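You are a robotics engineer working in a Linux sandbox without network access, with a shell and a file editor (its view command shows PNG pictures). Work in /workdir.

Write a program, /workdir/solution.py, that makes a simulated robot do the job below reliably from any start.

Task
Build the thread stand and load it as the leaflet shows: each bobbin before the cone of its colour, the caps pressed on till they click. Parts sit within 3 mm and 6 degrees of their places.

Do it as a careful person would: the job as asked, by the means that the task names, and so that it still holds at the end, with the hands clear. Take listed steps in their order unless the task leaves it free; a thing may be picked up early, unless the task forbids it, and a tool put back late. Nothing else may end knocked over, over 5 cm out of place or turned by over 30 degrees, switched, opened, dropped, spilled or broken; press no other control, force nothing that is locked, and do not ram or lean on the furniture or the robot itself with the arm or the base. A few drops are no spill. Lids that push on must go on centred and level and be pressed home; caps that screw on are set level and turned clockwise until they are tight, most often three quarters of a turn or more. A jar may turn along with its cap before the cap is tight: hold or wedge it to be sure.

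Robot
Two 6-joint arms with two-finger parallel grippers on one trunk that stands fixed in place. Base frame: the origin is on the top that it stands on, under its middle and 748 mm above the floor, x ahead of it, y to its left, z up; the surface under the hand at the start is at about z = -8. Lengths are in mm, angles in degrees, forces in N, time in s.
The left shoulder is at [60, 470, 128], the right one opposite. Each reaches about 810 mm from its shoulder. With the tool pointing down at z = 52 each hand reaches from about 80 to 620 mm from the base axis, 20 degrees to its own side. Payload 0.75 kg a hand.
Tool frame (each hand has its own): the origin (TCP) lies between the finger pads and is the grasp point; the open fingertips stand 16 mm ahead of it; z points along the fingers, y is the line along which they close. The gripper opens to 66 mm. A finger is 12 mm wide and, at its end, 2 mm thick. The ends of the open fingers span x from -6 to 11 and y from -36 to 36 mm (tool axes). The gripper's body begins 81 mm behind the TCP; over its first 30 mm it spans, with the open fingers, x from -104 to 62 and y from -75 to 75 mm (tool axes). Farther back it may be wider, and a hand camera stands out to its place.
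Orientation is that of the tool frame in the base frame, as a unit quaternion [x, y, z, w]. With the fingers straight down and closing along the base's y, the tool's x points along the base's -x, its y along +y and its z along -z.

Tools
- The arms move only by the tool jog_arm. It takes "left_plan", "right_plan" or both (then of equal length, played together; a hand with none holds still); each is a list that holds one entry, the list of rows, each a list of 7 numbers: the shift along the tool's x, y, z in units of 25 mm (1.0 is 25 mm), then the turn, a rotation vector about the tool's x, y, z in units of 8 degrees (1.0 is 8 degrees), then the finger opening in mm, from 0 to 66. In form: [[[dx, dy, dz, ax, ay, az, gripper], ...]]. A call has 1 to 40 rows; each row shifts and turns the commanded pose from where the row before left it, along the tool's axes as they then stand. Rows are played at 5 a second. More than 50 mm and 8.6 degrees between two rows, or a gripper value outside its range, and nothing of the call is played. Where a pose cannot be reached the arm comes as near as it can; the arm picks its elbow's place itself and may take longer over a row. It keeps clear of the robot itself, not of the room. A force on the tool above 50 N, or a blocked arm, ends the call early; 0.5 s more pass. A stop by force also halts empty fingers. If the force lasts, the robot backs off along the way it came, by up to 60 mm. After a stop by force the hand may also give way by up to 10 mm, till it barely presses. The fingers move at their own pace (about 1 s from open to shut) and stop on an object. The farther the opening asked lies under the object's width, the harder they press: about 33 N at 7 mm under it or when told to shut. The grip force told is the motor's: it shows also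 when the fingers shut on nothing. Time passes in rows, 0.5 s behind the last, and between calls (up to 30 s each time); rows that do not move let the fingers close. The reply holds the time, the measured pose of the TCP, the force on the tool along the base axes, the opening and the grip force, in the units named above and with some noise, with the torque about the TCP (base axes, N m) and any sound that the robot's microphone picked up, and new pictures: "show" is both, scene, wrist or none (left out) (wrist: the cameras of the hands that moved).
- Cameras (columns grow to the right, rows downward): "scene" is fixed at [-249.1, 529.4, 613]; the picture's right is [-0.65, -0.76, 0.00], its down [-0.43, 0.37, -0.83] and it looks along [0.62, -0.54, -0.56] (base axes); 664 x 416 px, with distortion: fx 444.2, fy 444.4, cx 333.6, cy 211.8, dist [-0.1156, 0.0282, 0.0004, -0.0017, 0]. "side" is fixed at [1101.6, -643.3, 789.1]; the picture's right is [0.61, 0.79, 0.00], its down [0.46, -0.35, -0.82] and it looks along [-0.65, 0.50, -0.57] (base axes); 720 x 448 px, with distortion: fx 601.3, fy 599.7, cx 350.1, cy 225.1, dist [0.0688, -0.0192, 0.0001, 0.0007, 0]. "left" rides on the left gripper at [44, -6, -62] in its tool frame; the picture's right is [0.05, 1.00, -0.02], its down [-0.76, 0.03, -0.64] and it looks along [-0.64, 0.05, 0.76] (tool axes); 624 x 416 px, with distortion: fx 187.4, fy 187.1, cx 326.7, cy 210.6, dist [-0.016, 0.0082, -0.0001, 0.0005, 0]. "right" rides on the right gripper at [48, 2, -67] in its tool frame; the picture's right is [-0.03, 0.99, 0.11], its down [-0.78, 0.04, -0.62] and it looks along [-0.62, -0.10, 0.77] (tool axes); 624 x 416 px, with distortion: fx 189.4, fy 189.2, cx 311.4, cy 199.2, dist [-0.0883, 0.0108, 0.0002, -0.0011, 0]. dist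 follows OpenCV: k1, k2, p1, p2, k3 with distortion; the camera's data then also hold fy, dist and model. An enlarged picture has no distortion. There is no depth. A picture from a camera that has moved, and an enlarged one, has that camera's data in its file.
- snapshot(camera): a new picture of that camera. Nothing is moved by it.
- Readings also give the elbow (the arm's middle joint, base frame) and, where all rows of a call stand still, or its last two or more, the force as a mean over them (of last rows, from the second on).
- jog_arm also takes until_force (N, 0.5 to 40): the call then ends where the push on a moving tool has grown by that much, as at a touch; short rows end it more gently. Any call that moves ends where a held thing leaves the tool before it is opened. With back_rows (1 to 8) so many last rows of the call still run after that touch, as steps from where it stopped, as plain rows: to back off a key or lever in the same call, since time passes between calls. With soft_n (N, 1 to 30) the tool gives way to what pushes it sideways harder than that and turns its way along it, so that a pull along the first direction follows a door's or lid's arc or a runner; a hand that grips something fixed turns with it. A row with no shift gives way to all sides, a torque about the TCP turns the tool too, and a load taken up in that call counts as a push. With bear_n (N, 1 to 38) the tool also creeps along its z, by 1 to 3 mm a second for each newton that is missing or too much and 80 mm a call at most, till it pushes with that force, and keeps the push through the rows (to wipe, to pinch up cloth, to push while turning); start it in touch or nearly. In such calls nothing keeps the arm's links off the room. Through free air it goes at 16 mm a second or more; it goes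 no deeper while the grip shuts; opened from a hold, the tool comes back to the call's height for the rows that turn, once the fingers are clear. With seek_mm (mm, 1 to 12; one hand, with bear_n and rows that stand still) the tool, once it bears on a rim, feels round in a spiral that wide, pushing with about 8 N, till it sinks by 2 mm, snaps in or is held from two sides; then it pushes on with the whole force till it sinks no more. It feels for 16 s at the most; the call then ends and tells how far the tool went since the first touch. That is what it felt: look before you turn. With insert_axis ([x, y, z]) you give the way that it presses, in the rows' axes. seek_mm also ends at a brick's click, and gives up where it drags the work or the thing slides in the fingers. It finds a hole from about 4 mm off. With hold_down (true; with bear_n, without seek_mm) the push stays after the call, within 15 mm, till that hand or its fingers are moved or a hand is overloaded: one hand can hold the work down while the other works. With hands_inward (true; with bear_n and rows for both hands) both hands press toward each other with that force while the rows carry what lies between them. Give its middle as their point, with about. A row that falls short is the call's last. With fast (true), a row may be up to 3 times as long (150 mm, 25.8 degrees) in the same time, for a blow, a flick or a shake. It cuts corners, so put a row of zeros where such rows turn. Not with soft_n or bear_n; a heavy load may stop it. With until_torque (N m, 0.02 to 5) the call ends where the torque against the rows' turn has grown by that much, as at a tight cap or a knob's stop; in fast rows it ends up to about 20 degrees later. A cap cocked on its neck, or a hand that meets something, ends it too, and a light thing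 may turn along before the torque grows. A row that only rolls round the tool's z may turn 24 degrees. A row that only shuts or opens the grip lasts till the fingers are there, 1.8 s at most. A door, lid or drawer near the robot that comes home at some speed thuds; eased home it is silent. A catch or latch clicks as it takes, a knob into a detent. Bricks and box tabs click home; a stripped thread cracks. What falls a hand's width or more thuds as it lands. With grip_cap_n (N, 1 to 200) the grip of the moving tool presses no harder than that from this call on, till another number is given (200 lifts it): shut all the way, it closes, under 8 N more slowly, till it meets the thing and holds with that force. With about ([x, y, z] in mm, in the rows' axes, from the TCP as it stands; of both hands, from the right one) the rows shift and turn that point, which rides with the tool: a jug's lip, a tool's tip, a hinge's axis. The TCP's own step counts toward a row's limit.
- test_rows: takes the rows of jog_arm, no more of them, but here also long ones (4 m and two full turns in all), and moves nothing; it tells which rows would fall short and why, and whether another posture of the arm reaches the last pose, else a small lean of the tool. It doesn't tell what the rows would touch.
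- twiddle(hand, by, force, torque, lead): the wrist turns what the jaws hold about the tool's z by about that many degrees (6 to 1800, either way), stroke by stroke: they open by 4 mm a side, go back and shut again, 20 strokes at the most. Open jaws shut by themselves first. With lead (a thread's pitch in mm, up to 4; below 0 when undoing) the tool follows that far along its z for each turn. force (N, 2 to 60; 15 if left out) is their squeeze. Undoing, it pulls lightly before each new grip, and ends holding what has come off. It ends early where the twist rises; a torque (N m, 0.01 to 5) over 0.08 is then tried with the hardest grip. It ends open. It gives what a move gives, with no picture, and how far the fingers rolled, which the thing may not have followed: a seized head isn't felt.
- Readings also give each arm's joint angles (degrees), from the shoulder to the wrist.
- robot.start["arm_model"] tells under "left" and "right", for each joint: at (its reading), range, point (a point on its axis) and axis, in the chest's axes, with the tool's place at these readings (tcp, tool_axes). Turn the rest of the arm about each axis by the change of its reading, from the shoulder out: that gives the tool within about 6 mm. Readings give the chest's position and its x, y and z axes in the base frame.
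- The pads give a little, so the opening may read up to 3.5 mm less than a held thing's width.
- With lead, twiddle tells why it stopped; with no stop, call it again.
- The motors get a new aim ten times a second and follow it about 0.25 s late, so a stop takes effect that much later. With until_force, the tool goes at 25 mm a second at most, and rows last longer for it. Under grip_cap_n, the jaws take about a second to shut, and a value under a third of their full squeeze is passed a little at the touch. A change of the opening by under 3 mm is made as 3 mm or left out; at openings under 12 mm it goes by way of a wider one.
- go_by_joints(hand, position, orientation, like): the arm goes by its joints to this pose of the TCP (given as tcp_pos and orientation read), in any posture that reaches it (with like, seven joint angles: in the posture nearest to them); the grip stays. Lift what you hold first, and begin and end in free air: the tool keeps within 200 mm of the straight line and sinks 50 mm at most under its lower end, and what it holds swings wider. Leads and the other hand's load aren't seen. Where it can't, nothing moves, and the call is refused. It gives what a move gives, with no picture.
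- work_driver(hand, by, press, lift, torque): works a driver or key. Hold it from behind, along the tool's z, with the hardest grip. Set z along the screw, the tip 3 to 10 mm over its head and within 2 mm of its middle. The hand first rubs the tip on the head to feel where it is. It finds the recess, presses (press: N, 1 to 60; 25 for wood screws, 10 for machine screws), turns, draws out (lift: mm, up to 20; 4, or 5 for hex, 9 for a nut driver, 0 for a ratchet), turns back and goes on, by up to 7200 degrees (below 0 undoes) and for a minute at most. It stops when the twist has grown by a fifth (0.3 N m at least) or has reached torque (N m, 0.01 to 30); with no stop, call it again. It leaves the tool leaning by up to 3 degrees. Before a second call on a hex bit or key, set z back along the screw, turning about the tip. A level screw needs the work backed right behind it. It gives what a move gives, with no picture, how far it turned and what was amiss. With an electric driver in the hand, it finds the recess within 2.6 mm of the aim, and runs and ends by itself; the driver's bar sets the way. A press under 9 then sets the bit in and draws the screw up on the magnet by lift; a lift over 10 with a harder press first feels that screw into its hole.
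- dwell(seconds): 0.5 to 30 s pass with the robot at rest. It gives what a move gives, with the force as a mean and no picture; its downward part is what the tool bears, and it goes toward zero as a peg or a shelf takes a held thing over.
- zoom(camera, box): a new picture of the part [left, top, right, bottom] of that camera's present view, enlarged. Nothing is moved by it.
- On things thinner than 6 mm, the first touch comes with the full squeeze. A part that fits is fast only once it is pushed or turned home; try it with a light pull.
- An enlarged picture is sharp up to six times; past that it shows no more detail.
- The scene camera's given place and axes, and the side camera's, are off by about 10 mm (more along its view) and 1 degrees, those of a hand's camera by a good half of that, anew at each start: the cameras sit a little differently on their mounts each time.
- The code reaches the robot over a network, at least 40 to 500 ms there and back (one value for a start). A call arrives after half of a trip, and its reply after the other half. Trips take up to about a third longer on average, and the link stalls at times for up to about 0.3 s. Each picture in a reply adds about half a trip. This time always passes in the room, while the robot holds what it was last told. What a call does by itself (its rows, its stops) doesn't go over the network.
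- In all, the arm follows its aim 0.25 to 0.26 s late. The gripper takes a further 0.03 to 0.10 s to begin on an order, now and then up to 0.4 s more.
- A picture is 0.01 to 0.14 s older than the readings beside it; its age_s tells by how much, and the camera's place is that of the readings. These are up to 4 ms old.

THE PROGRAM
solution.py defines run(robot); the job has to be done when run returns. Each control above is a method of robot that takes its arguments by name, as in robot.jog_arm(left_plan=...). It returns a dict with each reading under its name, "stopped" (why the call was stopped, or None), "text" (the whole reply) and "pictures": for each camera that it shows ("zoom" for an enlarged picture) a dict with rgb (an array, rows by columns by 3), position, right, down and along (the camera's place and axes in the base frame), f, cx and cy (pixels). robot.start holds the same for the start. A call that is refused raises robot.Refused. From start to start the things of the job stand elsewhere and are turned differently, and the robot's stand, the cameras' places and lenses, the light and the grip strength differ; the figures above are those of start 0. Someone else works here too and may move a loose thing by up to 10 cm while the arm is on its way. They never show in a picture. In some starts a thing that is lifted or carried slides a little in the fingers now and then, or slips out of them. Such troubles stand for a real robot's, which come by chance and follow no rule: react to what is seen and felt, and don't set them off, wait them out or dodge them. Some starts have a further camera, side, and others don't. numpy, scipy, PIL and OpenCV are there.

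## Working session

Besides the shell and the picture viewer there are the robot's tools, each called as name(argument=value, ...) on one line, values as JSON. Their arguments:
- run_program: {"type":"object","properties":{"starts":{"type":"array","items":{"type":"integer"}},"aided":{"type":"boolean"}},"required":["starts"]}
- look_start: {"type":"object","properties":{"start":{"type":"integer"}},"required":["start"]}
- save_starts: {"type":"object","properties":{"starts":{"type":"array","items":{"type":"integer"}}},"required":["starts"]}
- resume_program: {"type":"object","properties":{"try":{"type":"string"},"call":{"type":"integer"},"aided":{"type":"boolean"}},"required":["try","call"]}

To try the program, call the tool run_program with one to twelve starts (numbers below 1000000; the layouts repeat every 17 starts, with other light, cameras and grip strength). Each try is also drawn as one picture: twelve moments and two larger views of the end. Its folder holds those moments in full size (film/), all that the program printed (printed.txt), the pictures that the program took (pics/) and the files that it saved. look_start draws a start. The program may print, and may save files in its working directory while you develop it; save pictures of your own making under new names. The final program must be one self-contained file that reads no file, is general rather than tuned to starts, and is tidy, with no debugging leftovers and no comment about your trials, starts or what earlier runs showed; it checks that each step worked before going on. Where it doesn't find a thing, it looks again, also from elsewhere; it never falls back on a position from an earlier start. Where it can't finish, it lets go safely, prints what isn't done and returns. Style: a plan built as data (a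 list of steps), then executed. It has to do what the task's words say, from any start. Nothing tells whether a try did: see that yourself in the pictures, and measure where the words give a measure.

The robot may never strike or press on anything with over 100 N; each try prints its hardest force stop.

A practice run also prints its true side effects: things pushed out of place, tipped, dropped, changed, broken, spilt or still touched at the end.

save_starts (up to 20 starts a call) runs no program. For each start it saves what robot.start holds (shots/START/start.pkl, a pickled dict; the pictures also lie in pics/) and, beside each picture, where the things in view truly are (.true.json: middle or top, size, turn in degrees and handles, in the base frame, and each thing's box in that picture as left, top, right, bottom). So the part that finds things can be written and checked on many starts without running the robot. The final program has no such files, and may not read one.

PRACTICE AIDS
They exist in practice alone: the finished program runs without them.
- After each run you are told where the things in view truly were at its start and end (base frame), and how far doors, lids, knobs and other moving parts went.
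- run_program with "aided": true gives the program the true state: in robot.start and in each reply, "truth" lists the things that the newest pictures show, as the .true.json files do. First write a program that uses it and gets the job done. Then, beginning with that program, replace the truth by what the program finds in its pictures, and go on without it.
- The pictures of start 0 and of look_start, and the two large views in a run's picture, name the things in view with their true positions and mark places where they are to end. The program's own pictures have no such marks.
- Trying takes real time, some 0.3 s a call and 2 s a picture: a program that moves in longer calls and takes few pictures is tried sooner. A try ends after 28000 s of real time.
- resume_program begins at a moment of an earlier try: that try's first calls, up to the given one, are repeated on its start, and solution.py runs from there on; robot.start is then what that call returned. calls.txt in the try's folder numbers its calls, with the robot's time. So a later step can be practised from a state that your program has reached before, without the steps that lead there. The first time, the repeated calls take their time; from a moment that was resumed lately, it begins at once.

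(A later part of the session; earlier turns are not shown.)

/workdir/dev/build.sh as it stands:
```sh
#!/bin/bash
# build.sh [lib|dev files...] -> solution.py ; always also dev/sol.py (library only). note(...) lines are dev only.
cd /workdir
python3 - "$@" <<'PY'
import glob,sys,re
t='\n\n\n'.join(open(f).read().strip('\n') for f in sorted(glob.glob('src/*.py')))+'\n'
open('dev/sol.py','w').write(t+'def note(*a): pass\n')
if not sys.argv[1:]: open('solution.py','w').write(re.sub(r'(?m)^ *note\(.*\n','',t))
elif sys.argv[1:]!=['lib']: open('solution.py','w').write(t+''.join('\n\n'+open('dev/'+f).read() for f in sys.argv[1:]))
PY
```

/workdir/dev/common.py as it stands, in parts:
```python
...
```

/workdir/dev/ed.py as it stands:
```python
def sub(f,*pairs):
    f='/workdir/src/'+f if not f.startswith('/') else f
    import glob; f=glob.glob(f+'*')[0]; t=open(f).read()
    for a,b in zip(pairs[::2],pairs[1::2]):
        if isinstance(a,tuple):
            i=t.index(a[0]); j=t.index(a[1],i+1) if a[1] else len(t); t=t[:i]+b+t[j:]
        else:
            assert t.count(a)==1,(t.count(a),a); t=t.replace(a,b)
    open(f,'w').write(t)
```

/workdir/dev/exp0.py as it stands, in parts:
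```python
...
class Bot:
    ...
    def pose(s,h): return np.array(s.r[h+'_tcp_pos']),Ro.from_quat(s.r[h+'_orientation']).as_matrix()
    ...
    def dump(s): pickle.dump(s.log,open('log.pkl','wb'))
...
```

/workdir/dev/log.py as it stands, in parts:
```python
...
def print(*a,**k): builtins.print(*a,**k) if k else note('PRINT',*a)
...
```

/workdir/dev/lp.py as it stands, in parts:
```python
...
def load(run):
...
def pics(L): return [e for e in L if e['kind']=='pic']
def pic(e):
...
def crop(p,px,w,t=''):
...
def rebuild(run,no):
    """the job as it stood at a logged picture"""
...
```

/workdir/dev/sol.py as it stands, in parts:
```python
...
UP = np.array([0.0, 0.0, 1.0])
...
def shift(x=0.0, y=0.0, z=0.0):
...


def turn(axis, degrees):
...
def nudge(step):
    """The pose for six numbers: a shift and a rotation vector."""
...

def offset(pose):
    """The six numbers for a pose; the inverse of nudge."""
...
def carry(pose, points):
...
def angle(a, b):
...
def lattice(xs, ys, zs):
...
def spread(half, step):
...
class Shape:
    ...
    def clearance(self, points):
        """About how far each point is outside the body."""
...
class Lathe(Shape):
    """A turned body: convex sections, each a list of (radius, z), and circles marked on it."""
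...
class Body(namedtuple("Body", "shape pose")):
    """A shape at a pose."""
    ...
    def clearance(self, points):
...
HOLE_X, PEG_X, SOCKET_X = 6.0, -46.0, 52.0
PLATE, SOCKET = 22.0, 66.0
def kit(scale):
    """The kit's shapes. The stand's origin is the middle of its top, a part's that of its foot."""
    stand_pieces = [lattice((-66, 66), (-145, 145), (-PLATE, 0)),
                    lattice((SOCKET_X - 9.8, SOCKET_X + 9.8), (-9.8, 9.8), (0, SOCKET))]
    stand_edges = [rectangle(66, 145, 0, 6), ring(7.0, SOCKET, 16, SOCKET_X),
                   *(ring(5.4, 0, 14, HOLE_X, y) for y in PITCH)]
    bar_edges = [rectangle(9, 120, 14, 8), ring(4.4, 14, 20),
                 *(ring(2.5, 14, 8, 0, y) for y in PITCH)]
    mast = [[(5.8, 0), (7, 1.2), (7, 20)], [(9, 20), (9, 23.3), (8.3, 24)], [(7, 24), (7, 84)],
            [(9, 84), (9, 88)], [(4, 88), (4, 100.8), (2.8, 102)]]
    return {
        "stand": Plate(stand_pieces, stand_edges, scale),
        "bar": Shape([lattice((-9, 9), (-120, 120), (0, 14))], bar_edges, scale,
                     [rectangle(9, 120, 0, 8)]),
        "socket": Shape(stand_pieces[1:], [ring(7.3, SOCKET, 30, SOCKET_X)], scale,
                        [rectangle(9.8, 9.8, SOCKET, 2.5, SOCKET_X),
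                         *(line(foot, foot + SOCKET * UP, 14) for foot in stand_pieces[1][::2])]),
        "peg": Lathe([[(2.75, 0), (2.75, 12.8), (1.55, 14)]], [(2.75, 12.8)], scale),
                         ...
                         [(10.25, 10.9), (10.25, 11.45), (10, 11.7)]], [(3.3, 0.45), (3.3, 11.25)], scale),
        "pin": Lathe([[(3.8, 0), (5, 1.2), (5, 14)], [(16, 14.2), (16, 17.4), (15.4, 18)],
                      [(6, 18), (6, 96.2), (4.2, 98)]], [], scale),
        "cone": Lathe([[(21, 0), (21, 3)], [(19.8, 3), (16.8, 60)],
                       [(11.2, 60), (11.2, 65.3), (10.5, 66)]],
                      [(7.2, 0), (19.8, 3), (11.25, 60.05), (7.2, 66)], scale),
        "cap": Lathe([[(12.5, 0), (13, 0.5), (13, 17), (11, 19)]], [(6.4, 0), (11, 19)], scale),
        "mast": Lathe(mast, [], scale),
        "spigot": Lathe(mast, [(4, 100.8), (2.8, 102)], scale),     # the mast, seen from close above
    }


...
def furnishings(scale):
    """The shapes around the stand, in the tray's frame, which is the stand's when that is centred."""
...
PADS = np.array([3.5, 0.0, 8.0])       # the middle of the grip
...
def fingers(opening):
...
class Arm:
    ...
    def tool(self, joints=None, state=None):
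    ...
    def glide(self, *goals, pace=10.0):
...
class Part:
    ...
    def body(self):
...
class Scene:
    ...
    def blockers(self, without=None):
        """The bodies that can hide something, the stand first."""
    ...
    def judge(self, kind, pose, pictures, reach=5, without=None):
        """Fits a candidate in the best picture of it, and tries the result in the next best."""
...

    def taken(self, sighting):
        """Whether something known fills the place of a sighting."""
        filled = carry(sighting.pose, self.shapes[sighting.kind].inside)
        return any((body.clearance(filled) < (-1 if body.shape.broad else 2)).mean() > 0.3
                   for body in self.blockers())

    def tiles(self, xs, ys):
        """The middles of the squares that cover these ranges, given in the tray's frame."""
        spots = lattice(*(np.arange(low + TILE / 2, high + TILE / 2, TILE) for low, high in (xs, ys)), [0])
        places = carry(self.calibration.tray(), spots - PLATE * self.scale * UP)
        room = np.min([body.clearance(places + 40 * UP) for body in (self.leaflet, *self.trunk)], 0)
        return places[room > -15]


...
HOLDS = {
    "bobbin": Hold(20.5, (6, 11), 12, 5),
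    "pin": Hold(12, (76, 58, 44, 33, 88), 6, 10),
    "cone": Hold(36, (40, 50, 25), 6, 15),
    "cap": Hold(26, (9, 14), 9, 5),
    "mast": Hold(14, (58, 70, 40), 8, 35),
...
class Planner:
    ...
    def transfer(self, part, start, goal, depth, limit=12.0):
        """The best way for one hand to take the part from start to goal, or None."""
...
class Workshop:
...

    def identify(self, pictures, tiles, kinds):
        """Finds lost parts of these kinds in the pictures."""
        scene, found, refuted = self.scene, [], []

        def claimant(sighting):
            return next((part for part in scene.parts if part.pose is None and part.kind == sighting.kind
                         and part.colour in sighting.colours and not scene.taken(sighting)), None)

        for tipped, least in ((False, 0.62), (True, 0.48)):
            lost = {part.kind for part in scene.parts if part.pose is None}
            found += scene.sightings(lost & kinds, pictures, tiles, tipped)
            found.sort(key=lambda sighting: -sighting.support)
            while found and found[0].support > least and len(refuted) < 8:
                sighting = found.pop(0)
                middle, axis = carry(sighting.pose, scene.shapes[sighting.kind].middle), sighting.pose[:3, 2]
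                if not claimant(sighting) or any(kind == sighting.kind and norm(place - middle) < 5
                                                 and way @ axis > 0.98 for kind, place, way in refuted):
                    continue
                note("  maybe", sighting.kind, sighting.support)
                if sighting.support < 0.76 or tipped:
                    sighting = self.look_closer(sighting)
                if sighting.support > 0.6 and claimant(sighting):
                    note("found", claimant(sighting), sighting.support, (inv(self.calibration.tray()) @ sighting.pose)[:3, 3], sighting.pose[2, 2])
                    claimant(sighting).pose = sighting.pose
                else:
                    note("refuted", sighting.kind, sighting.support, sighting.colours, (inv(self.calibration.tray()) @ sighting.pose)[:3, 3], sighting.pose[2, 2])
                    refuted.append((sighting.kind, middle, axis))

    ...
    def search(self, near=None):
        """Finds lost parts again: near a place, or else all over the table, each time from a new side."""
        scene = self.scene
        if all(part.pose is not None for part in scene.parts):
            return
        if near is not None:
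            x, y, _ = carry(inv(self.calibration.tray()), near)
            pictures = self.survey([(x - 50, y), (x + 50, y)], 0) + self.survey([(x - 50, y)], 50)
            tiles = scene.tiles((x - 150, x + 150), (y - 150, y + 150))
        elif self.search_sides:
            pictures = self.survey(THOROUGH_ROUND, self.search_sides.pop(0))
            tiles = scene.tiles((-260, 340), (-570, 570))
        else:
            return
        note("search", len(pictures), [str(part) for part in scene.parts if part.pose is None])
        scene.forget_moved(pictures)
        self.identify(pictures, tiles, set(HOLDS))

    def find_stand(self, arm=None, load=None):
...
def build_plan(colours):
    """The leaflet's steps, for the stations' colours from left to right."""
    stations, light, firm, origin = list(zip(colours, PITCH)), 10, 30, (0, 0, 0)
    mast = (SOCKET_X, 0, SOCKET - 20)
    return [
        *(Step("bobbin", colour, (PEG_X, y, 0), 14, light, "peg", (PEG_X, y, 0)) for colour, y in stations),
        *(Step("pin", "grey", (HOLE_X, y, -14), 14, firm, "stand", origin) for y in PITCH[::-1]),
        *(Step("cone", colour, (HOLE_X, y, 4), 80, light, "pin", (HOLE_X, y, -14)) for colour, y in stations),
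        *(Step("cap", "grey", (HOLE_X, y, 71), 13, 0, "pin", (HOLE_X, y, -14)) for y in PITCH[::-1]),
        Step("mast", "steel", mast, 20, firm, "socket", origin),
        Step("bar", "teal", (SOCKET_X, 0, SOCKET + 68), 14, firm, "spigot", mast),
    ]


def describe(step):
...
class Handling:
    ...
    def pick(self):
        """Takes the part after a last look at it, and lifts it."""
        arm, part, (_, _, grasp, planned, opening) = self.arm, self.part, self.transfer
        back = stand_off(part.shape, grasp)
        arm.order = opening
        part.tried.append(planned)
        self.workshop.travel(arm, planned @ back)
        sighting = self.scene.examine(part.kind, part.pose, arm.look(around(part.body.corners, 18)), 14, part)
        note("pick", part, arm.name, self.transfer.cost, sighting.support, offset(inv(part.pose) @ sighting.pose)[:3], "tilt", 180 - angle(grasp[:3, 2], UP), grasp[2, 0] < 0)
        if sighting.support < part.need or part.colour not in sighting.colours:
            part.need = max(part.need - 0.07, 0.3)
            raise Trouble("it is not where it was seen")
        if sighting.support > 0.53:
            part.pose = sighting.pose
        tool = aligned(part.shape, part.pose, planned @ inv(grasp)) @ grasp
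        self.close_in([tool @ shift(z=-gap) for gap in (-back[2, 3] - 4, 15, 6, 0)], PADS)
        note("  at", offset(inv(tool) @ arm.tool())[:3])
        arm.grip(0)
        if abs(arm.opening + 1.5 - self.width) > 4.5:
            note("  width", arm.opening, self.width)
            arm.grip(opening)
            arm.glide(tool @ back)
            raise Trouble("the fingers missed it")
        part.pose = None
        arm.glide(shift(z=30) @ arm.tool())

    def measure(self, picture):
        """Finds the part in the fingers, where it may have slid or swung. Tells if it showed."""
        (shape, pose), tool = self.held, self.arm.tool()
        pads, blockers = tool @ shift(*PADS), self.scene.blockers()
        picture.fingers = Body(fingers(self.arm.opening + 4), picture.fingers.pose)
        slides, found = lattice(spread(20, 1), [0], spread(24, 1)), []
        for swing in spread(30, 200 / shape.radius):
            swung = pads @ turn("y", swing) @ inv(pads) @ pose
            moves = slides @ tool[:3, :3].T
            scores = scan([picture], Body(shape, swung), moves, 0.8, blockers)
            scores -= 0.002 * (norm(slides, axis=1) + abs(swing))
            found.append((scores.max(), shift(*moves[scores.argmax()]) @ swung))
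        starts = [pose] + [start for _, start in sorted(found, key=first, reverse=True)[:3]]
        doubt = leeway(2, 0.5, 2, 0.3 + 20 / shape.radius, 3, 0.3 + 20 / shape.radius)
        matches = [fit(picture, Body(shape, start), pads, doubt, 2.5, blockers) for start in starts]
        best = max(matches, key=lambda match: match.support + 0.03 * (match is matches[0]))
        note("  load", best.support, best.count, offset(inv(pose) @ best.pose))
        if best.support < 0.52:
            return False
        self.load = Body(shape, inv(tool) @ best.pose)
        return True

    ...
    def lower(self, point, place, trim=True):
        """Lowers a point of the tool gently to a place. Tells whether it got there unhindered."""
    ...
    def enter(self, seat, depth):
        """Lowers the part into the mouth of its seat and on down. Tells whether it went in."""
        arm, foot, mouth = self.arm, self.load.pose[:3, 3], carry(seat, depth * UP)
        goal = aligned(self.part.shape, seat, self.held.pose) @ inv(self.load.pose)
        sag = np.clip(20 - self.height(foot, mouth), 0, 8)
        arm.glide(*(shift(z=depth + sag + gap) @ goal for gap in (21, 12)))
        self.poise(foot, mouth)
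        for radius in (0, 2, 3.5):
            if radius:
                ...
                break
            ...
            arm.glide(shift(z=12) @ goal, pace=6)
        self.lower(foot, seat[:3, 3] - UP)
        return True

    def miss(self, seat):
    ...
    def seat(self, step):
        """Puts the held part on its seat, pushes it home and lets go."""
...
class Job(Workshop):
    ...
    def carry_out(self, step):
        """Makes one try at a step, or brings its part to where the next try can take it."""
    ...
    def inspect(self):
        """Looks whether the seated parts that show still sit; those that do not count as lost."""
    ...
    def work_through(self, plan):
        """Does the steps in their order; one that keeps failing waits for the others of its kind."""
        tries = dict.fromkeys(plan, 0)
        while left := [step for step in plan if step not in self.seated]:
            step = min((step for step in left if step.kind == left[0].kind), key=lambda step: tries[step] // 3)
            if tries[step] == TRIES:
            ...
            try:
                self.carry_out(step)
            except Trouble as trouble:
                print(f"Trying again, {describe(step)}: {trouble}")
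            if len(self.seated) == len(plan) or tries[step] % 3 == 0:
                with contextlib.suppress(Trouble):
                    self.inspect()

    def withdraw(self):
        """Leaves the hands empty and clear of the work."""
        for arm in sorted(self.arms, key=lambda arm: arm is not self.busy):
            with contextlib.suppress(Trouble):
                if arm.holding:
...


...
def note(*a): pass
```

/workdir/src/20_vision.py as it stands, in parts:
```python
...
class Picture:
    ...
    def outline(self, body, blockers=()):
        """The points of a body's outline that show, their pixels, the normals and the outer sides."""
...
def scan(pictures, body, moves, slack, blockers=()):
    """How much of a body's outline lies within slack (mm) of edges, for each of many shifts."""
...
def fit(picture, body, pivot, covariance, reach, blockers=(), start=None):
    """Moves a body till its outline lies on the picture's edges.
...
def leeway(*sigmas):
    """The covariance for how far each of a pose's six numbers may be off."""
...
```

```bash
cd /workdir/dev && cat > mt.py <<'E'
from lp import *
import time
from collections import defaultdict
from multiprocessing import Pool
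np.set_printoptions(precision=1,suppress=True,linewidth=200)
D=pickle.load(open('meas.pkl','rb'))
def measure(picture,shape,pose,tool,opening,blockers,gap=4,slack=.8,rng=(20,24),pen=.002,fpen=0,local=(),top=3,sw=200,again=0):
    pads=tool@shift(*PADS); picture.fingers=Body(fingers(opening+gap),picture.fingers.pose)
    slides,found=lattice(spread(rng[0],1),[0],spread(rng[1],1)),[]
    for swing in spread(30,sw/shape.radius):
        swung=pads@turn("y",swing)@inv(pads)@pose; moves=slides@tool[:3,:3].T
        scores=scan([picture],Body(shape,swung),moves,slack,blockers); scores-=pen*(norm(slides,axis=1)+abs(swing))
        found.append((scores.max(),shift(*moves[scores.argmax()])@swung))
    starts=[pose]+[s for _,s in sorted(found,key=first,reverse=True)[:top]]+[pads@turn('y',k*200/shape.radius)@inv(pads)@pose for k in local]
    doubt=leeway(2,.5,2,.3+20/shape.radius,3,.3+20/shape.radius)
    M=[fit(picture,Body(shape,s),pads,doubt,2.5,blockers) for s in starts]
    grip=carry(inv(pose),pads[:3,3])
    return max(M,key=lambda m:m.support+(.03*(m is M[0]) if not fpen else -fpen*norm(carry(m.pose,grip)-pads[:3,3])+again*(m is M[0])))
V=eval(sys.argv[1])
def one(k):
    d=D[k]; e=d['e']; sh=kit(e['scale'])|furnishings(e['scale']); shape=sh[d['kind']]; bl=[Body(sh[n],p) for n,p in d['blockers']]; tool=d['tool']; pads=tool@shift(*PADS); out=[]
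    ref=d['best']
    if d['id']=='30/200:73': return None
    if d['id']=='30/200:72': ref=pads@nudge(np.array([1.54,-.32,1.66,.12,-4.12,.09]))@inv(pads)@d['start']
    for v in V:
        r=np.random.default_rng(k); p=pic(e); res=[]
        for t in range(4):
            st=d['start'] if t==0 else pads@shift(r.uniform(-8,8),0,r.uniform(-8,8))@turn('y',r.uniform(-1,1)*(8 if shape.radius>30 else 15))@inv(pads)@d['start']
            m=measure(p,shape,st,tool,e['opening'],bl,**v); res.append((norm((m.pose-ref)[:3,3]),m.support))
        out.append(res)
    return out
with Pool(2) as P: R=P.map(one,range(len(D)))
for i,v in enumerate(V):
    G=defaultdict(list)
    for d,r in zip(D,R):
        if r: G[d['kind']+('T' if d['tilt']>50 else '')].append(r[i])
    print(v)
    print('   ',' | '.join('%s n%d >1.5:%d >4:%d s%.2f/%.2f'%(k,a[...,0].size,(a[...,0]>1.5).sum(),(a[...,0]>4).sum(),np.median(a[...,1]),a[:,0,1].min()) for k,a in((k,np.array(g)) for k,g in sorted(G.items()))))
    print('   ',[(d['id'],round(float(r[i][0][0]),1)) for d,r in zip(D,R) if r and r[i][0][0]>1.5])
pickle.dump((V,R),open('mt.pkl','wb'))
E
time OMP_NUM_THREADS=1 python3 mt.py "[{},dict(gap=2),dict(gap=2,slack=1.3),dict(gap=2,slack=1.3,rng=(15,15),pen=.004,fpen=.005,again=.02,top=5,sw=120)]"
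```

```text
{}
    bar n176 >1.5:0 >4:0 s0.71/0.64 | bobbin n164 >1.5:23 >4:6 s0.91/0.78 | cap n96 >1.5:3 >4:1 s0.91/0.63 | cone n96 >1.5:0 >4:0 s0.87/0.82 | mast n192 >1.5:38 >4:15 s0.77/0.61 | pin n76 >1.5:0 >4:0 s0.94/0.88 | pinT n264 >1.5:17 >4:9 s0.86/0.59
    [('23/156:128', 5.0), ('24/126:118', 1.6), ('24/168:121', 4.4), ('24/177:123', 2.5), ('24/183:69', 13.6), ('25/184:38', 3.9), ('27/187:117', 4.0), ('27/188:44', 2.2), ('30/195:37', 3.1), ('30/196:118', 3.0), ('30/200:72', 19.0)]
{'gap': 2}
    bar n176 >1.5:0 >4:0 s0.70/0.64 | bobbin n164 >1.5:30 >4:11 s0.94/0.85 | cap n96 >1.5:2 >4:1 s0.92/0.65 | cone n96 >1.5:0 >4:0 s0.87/0.82 | mast n192 >1.5:45 >4:11 s0.77/0.64 | pin n76 >1.5:0 >4:0 s0.94/0.88 | pinT n264 >1.5:20 >4:10 s0.87/0.70
    [('22/149:66', 6.1), ('23/159:170', 1.9), ('24/0:30', 3.2), ('24/126:31', 4.0), ('24/126:118', 1.5), ('24/168:121', 4.3), ('24/177:123', 2.3), ('24/183:69', 3.4), ('25/177:126', 2.2), ('25/184:38', 4.4), ('25/185:120', 5.0), ('27/181:127', 3.9), ('27/187:117', 3.1), ('27/188:44', 2.2), ('27/194:65', 3.0), ('30/195:121', 2.4), ('30/200:35', 4.5), ('30/200:40', 4.6)]
{'gap': 2, 'slack': 1.3}
    bar n176 >1.5:1 >4:1 s0.71/0.64 | bobbin n164 >1.5:30 >4:13 s0.94/0.85 | cap n96 >1.5:5 >4:3 s0.92/0.65 | cone n96 >1.5:0 >4:0 s0.87/0.82 | mast n192 >1.5:46 >4:12 s0.77/0.65 | pin n76 >1.5:0 >4:0 s0.94/0.88 | pinT n264 >1.5:18 >4:10 s0.87/0.70
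    [('22/140:125', 1.9), ('22/149:66', 6.1), ('23/159:170', 1.9), ('24/0:30', 3.2), ('24/126:31', 4.0), ('24/126:118', 1.5), ('24/168:121', 4.3), ('24/183:69', 4.9), ('25/177:126', 2.2), ('25/184:38', 4.4), ('25/185:120', 5.0), ('25/186:107', 4.4), ('27/181:127', 6.5), ('27/187:117', 3.1), ('27/188:44', 2.2), ('27/194:65', 3.0), ('30/195:121', 2.4), ('30/200:35', 4.5), ('30/200:40', 4.6)]
{'gap': 2, 'slack': 1.3, 'rng': (15, 15), 'pen': 0.004, 'fpen': 0.005, 'again': 0.02, 'top': 5, 'sw': 120}
    bar n176 >1.5:1 >4:1 s0.71/0.64 | bobbin n164 >1.5:36 >4:9 s0.94/0.85 | cap n96 >1.5:2 >4:2 s0.92/0.65 | cone n96 >1.5:0 >4:0 s0.88/0.82 | mast n192 >1.5:42 >4:12 s0.77/0.65 | pin n76 >1.5:0 >4:0 s0.95/0.88 | pinT n264 >1.5:16 >4:6 s0.87/0.72
    [('22/140:125', 5.0), ('22/149:66', 6.3), ('23/156:128', 5.0), ('23/159:170', 5.4), ('24/0:30', 3.2), ('24/126:31', 4.0), ('24/126:118', 1.5), ('24/168:121', 4.3), ('24/183:69', 1.6), ('25/177:126', 2.2), ('25/184:38', 1.7), ('25/185:120', 1.5), ('27/181:127', 2.9), ('27/187:117', 4.2), ('27/188:44', 2.2), ('27/194:65', 3.0), ('30/195:37', 3.7), ('30/195:42', 3.4), ('30/195:121', 2.4), ('30/200:35', 4.5), ('30/200:40', 4.6)]
real	5m29.074s
user	10m34.037s
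sys	0m3.725s
```

```bash
cd /workdir/dev && python3 - <<'E'
t=open('mt.py').read()
t=t.replace("D=pickle.load(open('meas.pkl','rb'))","D=[d for d in pickle.load(open('meas.pkl','rb')) if d['kind'] in sys.argv[2] and d['e']['tag']=='line_up']")
t=t.replace("        r=np.random.default_rng(k); p=pic(e); res=[]","""        r=np.random.default_rng(k); p=pic(e); res=[]; v=dict(v); mk=v.pop('marks',0); shape=sh[d['kind']]
        if mk and d['kind'] in('pin','mast'):
            shape=Lathe([s/shape.scale for s in shape.sections],{'pin':[(6,96.2),(4.2,98),(6,18.05),(15.7,17.7)],'mast':[(4,100.8),(2.8,102),(9,88),(4,88.05),(9,84),(7,24.05)]}[d['kind']][:mk],shape.scale)""")
t=t.replace("res.append((norm((m.pose-ref)[:3,3]),m.support))","""ref=m.pose if t==0 else ref; res.append((norm((m.pose-(ref if t else d['start']))[:3,3]),m.support,angle(m.pose[:3,2],d['start'][:3,2])))""")
i=t.index("    print('   ',' | '")
t=t[:i]+'''    for k,g in sorted(G.items()):
        a=np.array(g); print('   %-7s n%d incons>1.5:%d >4:%d  sup %.2f/%.2f'%(k,len(a),(a[:,1:,0]>1.5).sum(),(a[:,1:,0]>4).sum(),np.median(a[...,1]),a[:,0,1].min()),'dev',np.percentile(a[:,0,0],[50,90,100]),'swing',np.percentile(a[:,0,2],[50,90,100]))
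'''
open('mt.py','w').write(t)
E
time OMP_NUM_THREADS=1 python3 mt.py "[{},dict(gap=2),dict(gap=2,marks=2),dict(gap=2,marks=2,rng=(14,14),pen=.004,fpen=.005,again=.02,top=5,sw=120,slack=1.1),dict(gap=2,marks=4,rng=(14,14),pen=.004,fpen=.005,again=.02,top=5,sw=120,slack=1.1)]" pin,mast,bobbin
```

```text
{}
   bobbin  n17 incons>1.5:6 >4:3  sup 0.90/0.78 dev [1.5 5.5 7.1] swing [1.1 6.7 9. ]
   mast    n25 incons>1.5:8 >4:0  sup 0.81/0.69 dev [2.2 3.4 5.9] swing [1.7 2.9 3.3]
   pin     n11 incons>1.5:0 >4:0  sup 0.94/0.91 dev [1.8 3.8 6.3] swing [0.5 1.  1.2]
   pinT    n26 incons>1.5:3 >4:3  sup 0.87/0.59 dev [ 1.4  2.7 17.7] swing [0.4 0.8 4.2]
{'gap': 2}
   bobbin  n17 incons>1.5:1 >4:0  sup 0.93/0.85 dev [1.5 5.5 7.1] swing [1.1 3.8 9. ]
   mast    n25 incons>1.5:6 >4:0  sup 0.81/0.70 dev [2.2 3.4 5.9] swing [1.6 2.9 3.3]
   pin     n11 incons>1.5:0 >4:0  sup 0.94/0.91 dev [1.8 3.8 6.3] swing [0.5 1.  1.2]
   pinT    n26 incons>1.5:1 >4:1  sup 0.88/0.79 dev [1.3 2.7 4.6] swing [0.5 0.9 4.2]
{'gap': 2, 'marks': 2}
   bobbin  n17 incons>1.5:1 >4:0  sup 0.93/0.85 dev [1.5 5.5 7.1] swing [1.1 3.8 9. ]
   mast    n25 incons>1.5:26 >4:3  sup 0.75/0.66 dev [2.2 3.3 4.3] swing [1.4 2.4 3. ]
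   pin     n11 incons>1.5:0 >4:0  sup 0.90/0.87 dev [1.7 3.9 6.2] swing [0.5 1.  1.3]
   pinT    n26 incons>1.5:0 >4:0  sup 0.87/0.78 dev [1.3 2.8 4.6] swing [0.5 0.8 4.2]
{'gap': 2, 'marks': 2, 'rng': (14, 14), 'pen': 0.004, 'fpen': 0.005, 'again': 0.02, 'top': 5, 'sw': 120, 'slack': 1.1}
   bobbin  n17 incons>1.5:2 >4:0  sup 0.93/0.87 dev [1.5 5.4 8.6] swing [1.1 4.3 9. ]
   mast    n25 incons>1.5:27 >4:1  sup 0.75/0.66 dev [2.2 3.3 4.3] swing [1.4 2.4 3. ]
   pin     n11 incons>1.5:0 >4:0  sup 0.91/0.85 dev [1.7 3.9 6.2] swing [0.5 1.  1.3]
   pinT    n26 incons>1.5:0 >4:0  sup 0.87/0.78 dev [1.3 2.8 4.6] swing [0.5 0.8 4.2]
{'gap': 2, 'marks': 4, 'rng': (14, 14), 'pen': 0.004, 'fpen': 0.005, 'again': 0.02, 'top': 5, 'sw': 120, 'slack': 1.1}
   bobbin  n17 incons>1.5:2 >4:0  sup 0.93/0.87 dev [1.5 5.4 8.6] swing [1.1 4.3 9. ]
   mast    n25 incons>1.5:0 >4:0  sup 0.73/0.62 dev [2.2 3.3 5.8] swing [1.6 2.7 3.1]
   pin     n11 incons>1.5:0 >4:0  sup 0.86/0.81 dev [1.7 4.2 6. ] swing [0.5 1.1 1.3]
   pinT    n26 incons>1.5:0 >4:0  sup 0.84/0.73 dev [1.2 2.7 4.7] swing [0.5 1.1 4.4]
real	1m53.414s
user	3m41.272s
sys	0m0.320s
```

```bash
cd /workdir/dev && cat > /tmp/q.py <<'E'
import sys; sys.path.insert(0,'/workdir/dev'); sys.argv=['','[]','mast']
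exec(open('/workdir/dev/mt.py').read().split('V=eval')[0])
ims=[]
for d in D[::5][:5]:
    e=d['e']; sh=kit(e['scale'])|furnishings(e['scale']); shape=sh['mast']; bl=[Body(sh[n],p) for n,p in d['blockers']]
    shape=Lathe([s/shape.scale for s in shape.sections],[(4,100.8),(2.8,102),(9,88),(4,88.05)],shape.scale); p=pic(e)
    m=measure(p,shape,d['start'],d['tool'],e['opening'],bl,gap=2,rng=(14,14),pen=.004,fpen=.005,again=.02,top=5,sw=120,slack=1.1)
    px=p.outline(Body(shape,m.pose),bl)[1]; ims.append(crop(p,px,900,d['id']+' %.2f'%m.support)[:,270:630])
cv2.imwrite('/tmp/a.png',np.hstack(ims))
E
python3 /tmp/q.py
```

```text
(no output)
```

View /tmp/a.png

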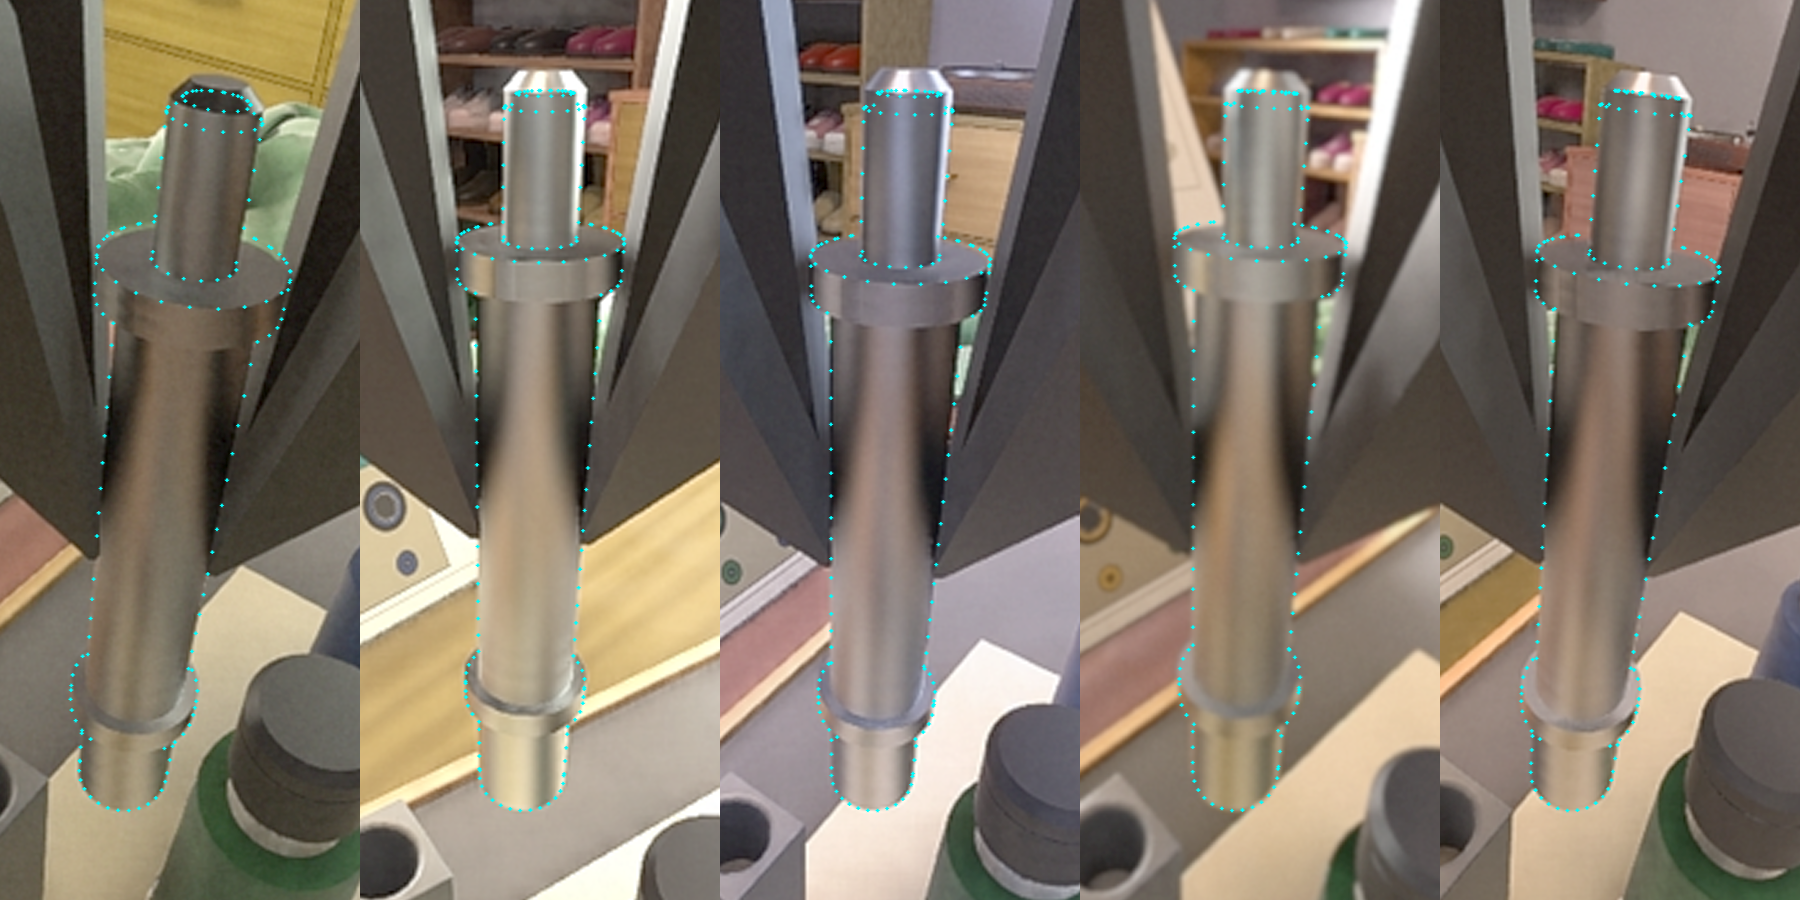

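```bash
cd /workdir/dev && cat > /tmp/q.py <<'E'
import sys; sys.path.insert(0,'/workdir/dev'); sys.argv=['','[]','mast']
exec(open('/workdir/dev/mt.py').read().split('V=eval')[0])
C=[]
for d in D[::2]:
    e=d['e']; sh=kit(e['scale'])|furnishings(e['scale']); p=pic(e); p.fingers=Body(fingers(e['opening']+2),p.fingers.pose); C.append((d,p,[Body(sh[n],q) for n,q in d['blockers']]))
P=dict(top=103.7,ch=1.6,rt=2.5,c1=88,c0=84,f0=20,f1=24)
def mk(P,s):
    m=[[(5.8,0),(7,1.2),(7,P['f0'])],[(9,P['f0']),(9,P['f1']-.7),(8.3,P['f1'])],[(7,P['f1']),(7,P['c0'])],[(9,P['c0']),(9,P['c1'])],[(4,P['c1']),(4,P['top']-P['ch']),(P['rt'],P['top'])]]
    return Lathe(m,[*m[-1][1:],(9,P['c1']),(4,P['c1']+.05)],s)
def score(P):
    o=[]
    for d,p,bl in C:
        s=mk(P,d['e']['scale']); pads=d['tool']@shift(*PADS); db=leeway(2,.5,2,.7,3,.7)
        m=fit(p,Body(s,d['best']),pads,db,2.5,bl); m=fit(p,Body(s,m.pose),pads,db,1.5,bl); o.append(m.support)
    return np.mean(o)
print(score(dict(P,top=102,ch=1.2,rt=2.8)))
for k in P:
    r=[(round(score(dict(P,**{k:P[k]+x})),3),round(P[k]+x,1)) for x in ((-.6,-.3,0,.3,.6) if k!='f0' else (-2,-1,0,1,2))]; print(k,[(float(a),b) for a,b in r]); P[k]=max(r)[1] if k in('top','ch','rt') else P[k]
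E
time python3 /tmp/q.py
```

```text
0.7230568324249464
top [(0.712, 103.1), (0.738, 103.4), (0.772, 103.7), (0.78, 104.0), (0.778, 104.3)]
ch [(0.764, 1.0), (0.782, 1.3), (0.78, 1.6), (0.761, 1.9), (0.752, 2.2)]
rt [(0.777, 1.9), (0.777, 2.2), (0.782, 2.5), (0.771, 2.8), (0.759, 3.1)]
c1 [(0.756, 87.4), (0.771, 87.7), (0.782, 88), (0.775, 88.3), (0.738, 88.6)]
c0 [(0.772, 83.4), (0.778, 83.7), (0.782, 84), (0.776, 84.3), (0.771, 84.6)]
f0 [(0.756, 18), (0.772, 19), (0.782, 20), (0.779, 21), (0.76, 22)]
f1 [(0.773, 23.4), (0.779, 23.7), (0.782, 24), (0.782, 24.3), (0.78, 24.6)]
real	0m20.845s
user	0m20.791s
sys	0m0.131s
```

```bash
cd /workdir/dev && python3 - <<'E'
from ed import sub
sub('10','[(4, 88), (4, 100.8), (2.8, 102)]]','[(4, 88), (4, 102.5), (2.5, 104)]]','[(4, 100.8), (2.8, 102)], scale)','[(4, 102.5), (2.5, 104)], scale)')
sub('60','(SOCKET_X, 0, SOCKET + 68), 14, firm','(SOCKET_X, 0, SOCKET + 68), 16, firm')
sub('/workdir/dev/mt.py','[(4,100.8),(2.8,102),','[(4,102.5),(2.5,104),')
E
./build.sh lib; time OMP_NUM_THREADS=1 python3 mt.py "[dict(gap=2),*(dict(gap=2,marks=k,rng=(16,16),pen=.003,fpen=.005,again=.02,top=5,sw=140,slack=1.1) for k in(0,2,4))]" pin,mast,cap
```

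```text
{'gap': 2}
   cap     n11 incons>1.5:0 >4:0  sup 0.91/0.65 dev [1.2 2.1 2.5] swing [0.6 0.7 0.8]
   mast    n25 incons>1.5:3 >4:0  sup 0.82/0.71 dev [2.1 3.3 5.6] swing [1.6 2.7 3.5]
   pin     n11 incons>1.5:0 >4:0  sup 0.94/0.91 dev [1.8 3.8 6.3] swing [0.5 1.  1.2]
   pinT    n26 incons>1.5:0 >4:0  sup 0.88/0.79 dev [1.3 2.7 4.6] swing [0.5 0.9 4.2]
{'gap': 2, 'marks': 0, 'rng': (16, 16), 'pen': 0.003, 'fpen': 0.005, 'again': 0.02, 'top': 5, 'sw': 140, 'slack': 1.1}
   cap     n11 incons>1.5:0 >4:0  sup 0.91/0.65 dev [1.2 2.1 2.5] swing [0.6 0.7 0.8]
   mast    n25 incons>1.5:3 >4:0  sup 0.82/0.71 dev [2.1 3.3 5.6] swing [1.5 2.7 3.5]
   pin     n11 incons>1.5:0 >4:0  sup 0.95/0.91 dev [1.6 3.8 6.3] swing [0.6 1.  1.2]
   pinT    n26 incons>1.5:0 >4:0  sup 0.88/0.79 dev [1.3 2.7 4.6] swing [0.5 1.  4.2]
{'gap': 2, 'marks': 2, 'rng': (16, 16), 'pen': 0.003, 'fpen': 0.005, 'again': 0.02, 'top': 5, 'sw': 140, 'slack': 1.1}
   cap     n11 incons>1.5:0 >4:0  sup 0.91/0.65 dev [1.2 2.1 2.5] swing [0.6 0.7 0.8]
   mast    n25 incons>1.5:0 >4:0  sup 0.80/0.69 dev [2.1 3.3 5.5] swing [1.3 2.6 3.4]
   pin     n11 incons>1.5:0 >4:0  sup 0.90/0.85 dev [1.7 3.9 6.2] swing [0.5 1.1 1.3]
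   pinT    n26 incons>1.5:0 >4:0  sup 0.87/0.78 dev [1.3 2.8 4.6] swing [0.5 0.8 4.2]
{'gap': 2, 'marks': 4, 'rng': (16, 16), 'pen': 0.003, 'fpen': 0.005, 'again': 0.02, 'top': 5, 'sw': 140, 'slack': 1.1}
   cap     n11 incons>1.5:0 >4:0  sup 0.91/0.65 dev [1.2 2.1 2.5] swing [0.6 0.7 0.8]
   mast    n25 incons>1.5:1 >4:0  sup 0.79/0.70 dev [2.1 3.3 5.5] swing [1.1 2.4 3.2]
   pin     n11 incons>1.5:0 >4:0  sup 0.86/0.81 dev [1.7 4.4 6. ] swing [0.5 1.1 1.3]
   pinT    n26 incons>1.5:0 >4:0  sup 0.84/0.73 dev [1.2 2.8 4.7] swing [0.5 1.1 4.4]
real	1m36.282s
user	2m54.318s
sys	0m0.297s
```

```bash
cd /workdir/dev && python3 - <<'E'
from ed import sub
sub('60',
('        picture.fingers = Body(fingers(self.arm.opening + 4), picture.fingers.pose)','        note("  load"'),
'''        picture.fingers = Body(fingers(self.arm.opening + 2), picture.fingers.pose)     # the pads give
        slides, found = lattice(spread(16, 1), [0], spread(16, 1)), []
        for swing in spread(30, 140 / shape.radius):
            swung = pads @ turn("y", swing) @ inv(pads) @ pose
            moves = slides @ tool[:3, :3].T
            scores = scan([picture], Body(shape, swung), moves, 1.1, blockers)
            scores -= 0.003 * (norm(slides, axis=1) + abs(swing))
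            found.append((scores.max(), shift(*moves[scores.argmax()]) @ swung))
        starts = [pose] + [start for _, start in sorted(found, key=first, reverse=True)[:5]]
        doubt = leeway(2, 0.5, 2, 0.3 + 20 / shape.radius, 3, 0.3 + 20 / shape.radius)
        matches = [fit(picture, Body(shape, start), pads, doubt, 2.5, blockers) for start in starts]

        def merit(match):
            slip = offset(inv(pads) @ match.pose @ inv(pose) @ pads)
            return match.support + 0.02 * (match is matches[0]) - 0.005 * norm(slip[:3]) - 0.002 * norm(slip[3:])

        best = max(matches, key=merit)
''',
'''        if sighting.support < part.need or part.colour not in sighting.colours:
''','''        twins = [other.body for other in self.scene.parts if other.kind == part.kind and other.seat is not None]
        if sighting.support < part.need or part.colour not in sighting.colours or self.scene.taken(sighting, twins):
''',
'''        self.lower(foot, seat[:3, 3] - UP)
        return True
''','''        if self.lower(foot, seat[:3, 3] - 5 * UP):      # nothing stops it, so it is not held as measured
            arm.glide(shift(z=depth + 25) @ arm.tool())
            self.load = Body(self.part.shape, inv(self.transfer.grasp))
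            return False
        return True
''',
('            try:\n                self.carry_out(step)','    def withdraw'),
'''            try:
                self.carry_out(step)
                check = all(other in self.seated for other in left if other.kind == step.kind)
            except Trouble as trouble:
                print(f"Trying again, {describe(step)}: {trouble}")
                check = bool(self.seated)
            if check:
                with contextlib.suppress(Trouble):
                    self.inspect()

''',
'''"""Does the steps in their order; one that keeps failing waits for the others of its kind."""''',
'''"""Does the steps in their order; one that keeps failing waits for the others of its kind.

        All that is built is looked over after each kind of part and after each mishap.
        """''')
sub('40',('    def taken(','    def tiles'),'''    def taken(self, sighting, bodies):
        """Whether one of the bodies fills the place of a sighting."""
        filled = carry(sighting.pose, self.shapes[sighting.kind].inside)
        return any((body.clearance(filled) < (-1 if body.shape.broad else 2)).mean() > 0.3 for body in bodies)

''')
sub('55','''    def identify(self, pictures, tiles, kinds):
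        """Finds lost parts of these kinds in the pictures."""''','''    def identify(self, pictures, tiles, kinds, plain=0.76):
        """Finds lost parts of these kinds in the pictures, with a closer look unless their support is plain."""''',
'not scene.taken(sighting)), None)','not scene.taken(sighting, scene.blockers())), None)',
'if sighting.support < 0.76 or tipped:','if sighting.support < plain or tipped:',
'''        self.identify(pictures, tiles, set(HOLDS))
''','''        self.identify(pictures, tiles, set(HOLDS), plain=1.0)
''')
E
./build.sh lib; grep -h "  miss \[" ../runs/0{22,23,24,25,27,30}_*/o.txt | sed 's/[][]//g' | awk '{print $6}' | sort -n | head -5 | tr '\n' ' '; grep -h "  home \[" ../runs/0{22,23,24,25,27,30}_*/o.txt | sed 's/[][]//g' | awk '{print $6}' | sort -n | head -8 | tr '\n' ' '
cat > /tmp/q.py <<'E'
import sys; sys.path.insert(0,'/workdir/dev')
from lp import *
import lp
ld=lp.load; R=[]
for d in sorted(glob.glob('/workdir/runs/027_*')+glob.glob('/workdir/runs/030_*')+glob.glob('/workdir/runs/025_*')):
    run=d.split('/')[-1]; L=ld(run); E=pics(L); lp.load=lambda r:L
    no=next((e['no'] for e in E if e['tag']=='pick'),None)
    if no is None: continue
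    _,job=rebuild(run,no); sc=job.scene; Ps=[pic(e) for e in E[:no] if e['tag']=='survey']; m=sc.parts[-2]
    r=[sc.judge(k,m.pose,Ps,5,m).support for k in('mast','spigot')]
    for tag in('pick','sits','inspect'):
        e=next((e for e in E if e['tag']==tag and e['fits'] and (e['fits'][0]['name']=='mast' or tag=='inspect')),None)
        if e is None: break
        _,job=rebuild(run,e['no']); sc=job.scene; sc.blockers(); m=sc.parts[-2]; P=pic(e)
        r+=[sc.judge(k,m.pose,[P],14 if tag=='pick' else 5,m).support for k in('mast','spigot')]
    else: R.append(r)
print(np.percentile(R,[0,50,100],axis=0).round(2))
E
python3 /tmp/q.py
```

```text
-7.0 -5.8 -4.1 -3.7 -3.6 -10.4 -4.7 -3.0 -3.0 -2.9 -2.9 -2.8 -2.7 [[0.64 0.61 0.64 0.62 0.74 0.78 0.46 0.39]
 [0.76 0.72 0.83 0.82 0.82 0.82 0.59 0.56]
 [0.83 0.79 0.89 0.91 0.87 0.87 0.72 0.69]]
```

```bash
cd /workdir/dev && python3 - <<'E'
from ed import sub
sub('60',('        if self.lower(foot, seat[:3, 3] - 5 * UP):','        return True\n\n    def miss'),'''        self.lower(foot, seat[:3, 3] - UP)
''')
E
./build.sh log.py; grep -n "opening + 4" ../src/*.py; grep -h "inspect " ../runs/0{23,24,25,27,30}_*/o.txt | awk '{k=$5; n[k]++; if($6<0.55) b[k]++; if(!(k in m)||$6<m[k]) m[k]=$6} END{for(k in n) print k,n[k],b[k]+0,m[k]}'
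```

```text
../src/60_job.py:131:            hidden = view.blocked(mouth, [(fingers(arm.opening + 4), tool),
cap 152 0 0.66
bobbin 167 1 0.00
pin 5 1 0.13
mast 23 2 0.49
cone 159 0 0.60
bar 37 0 0.82
```

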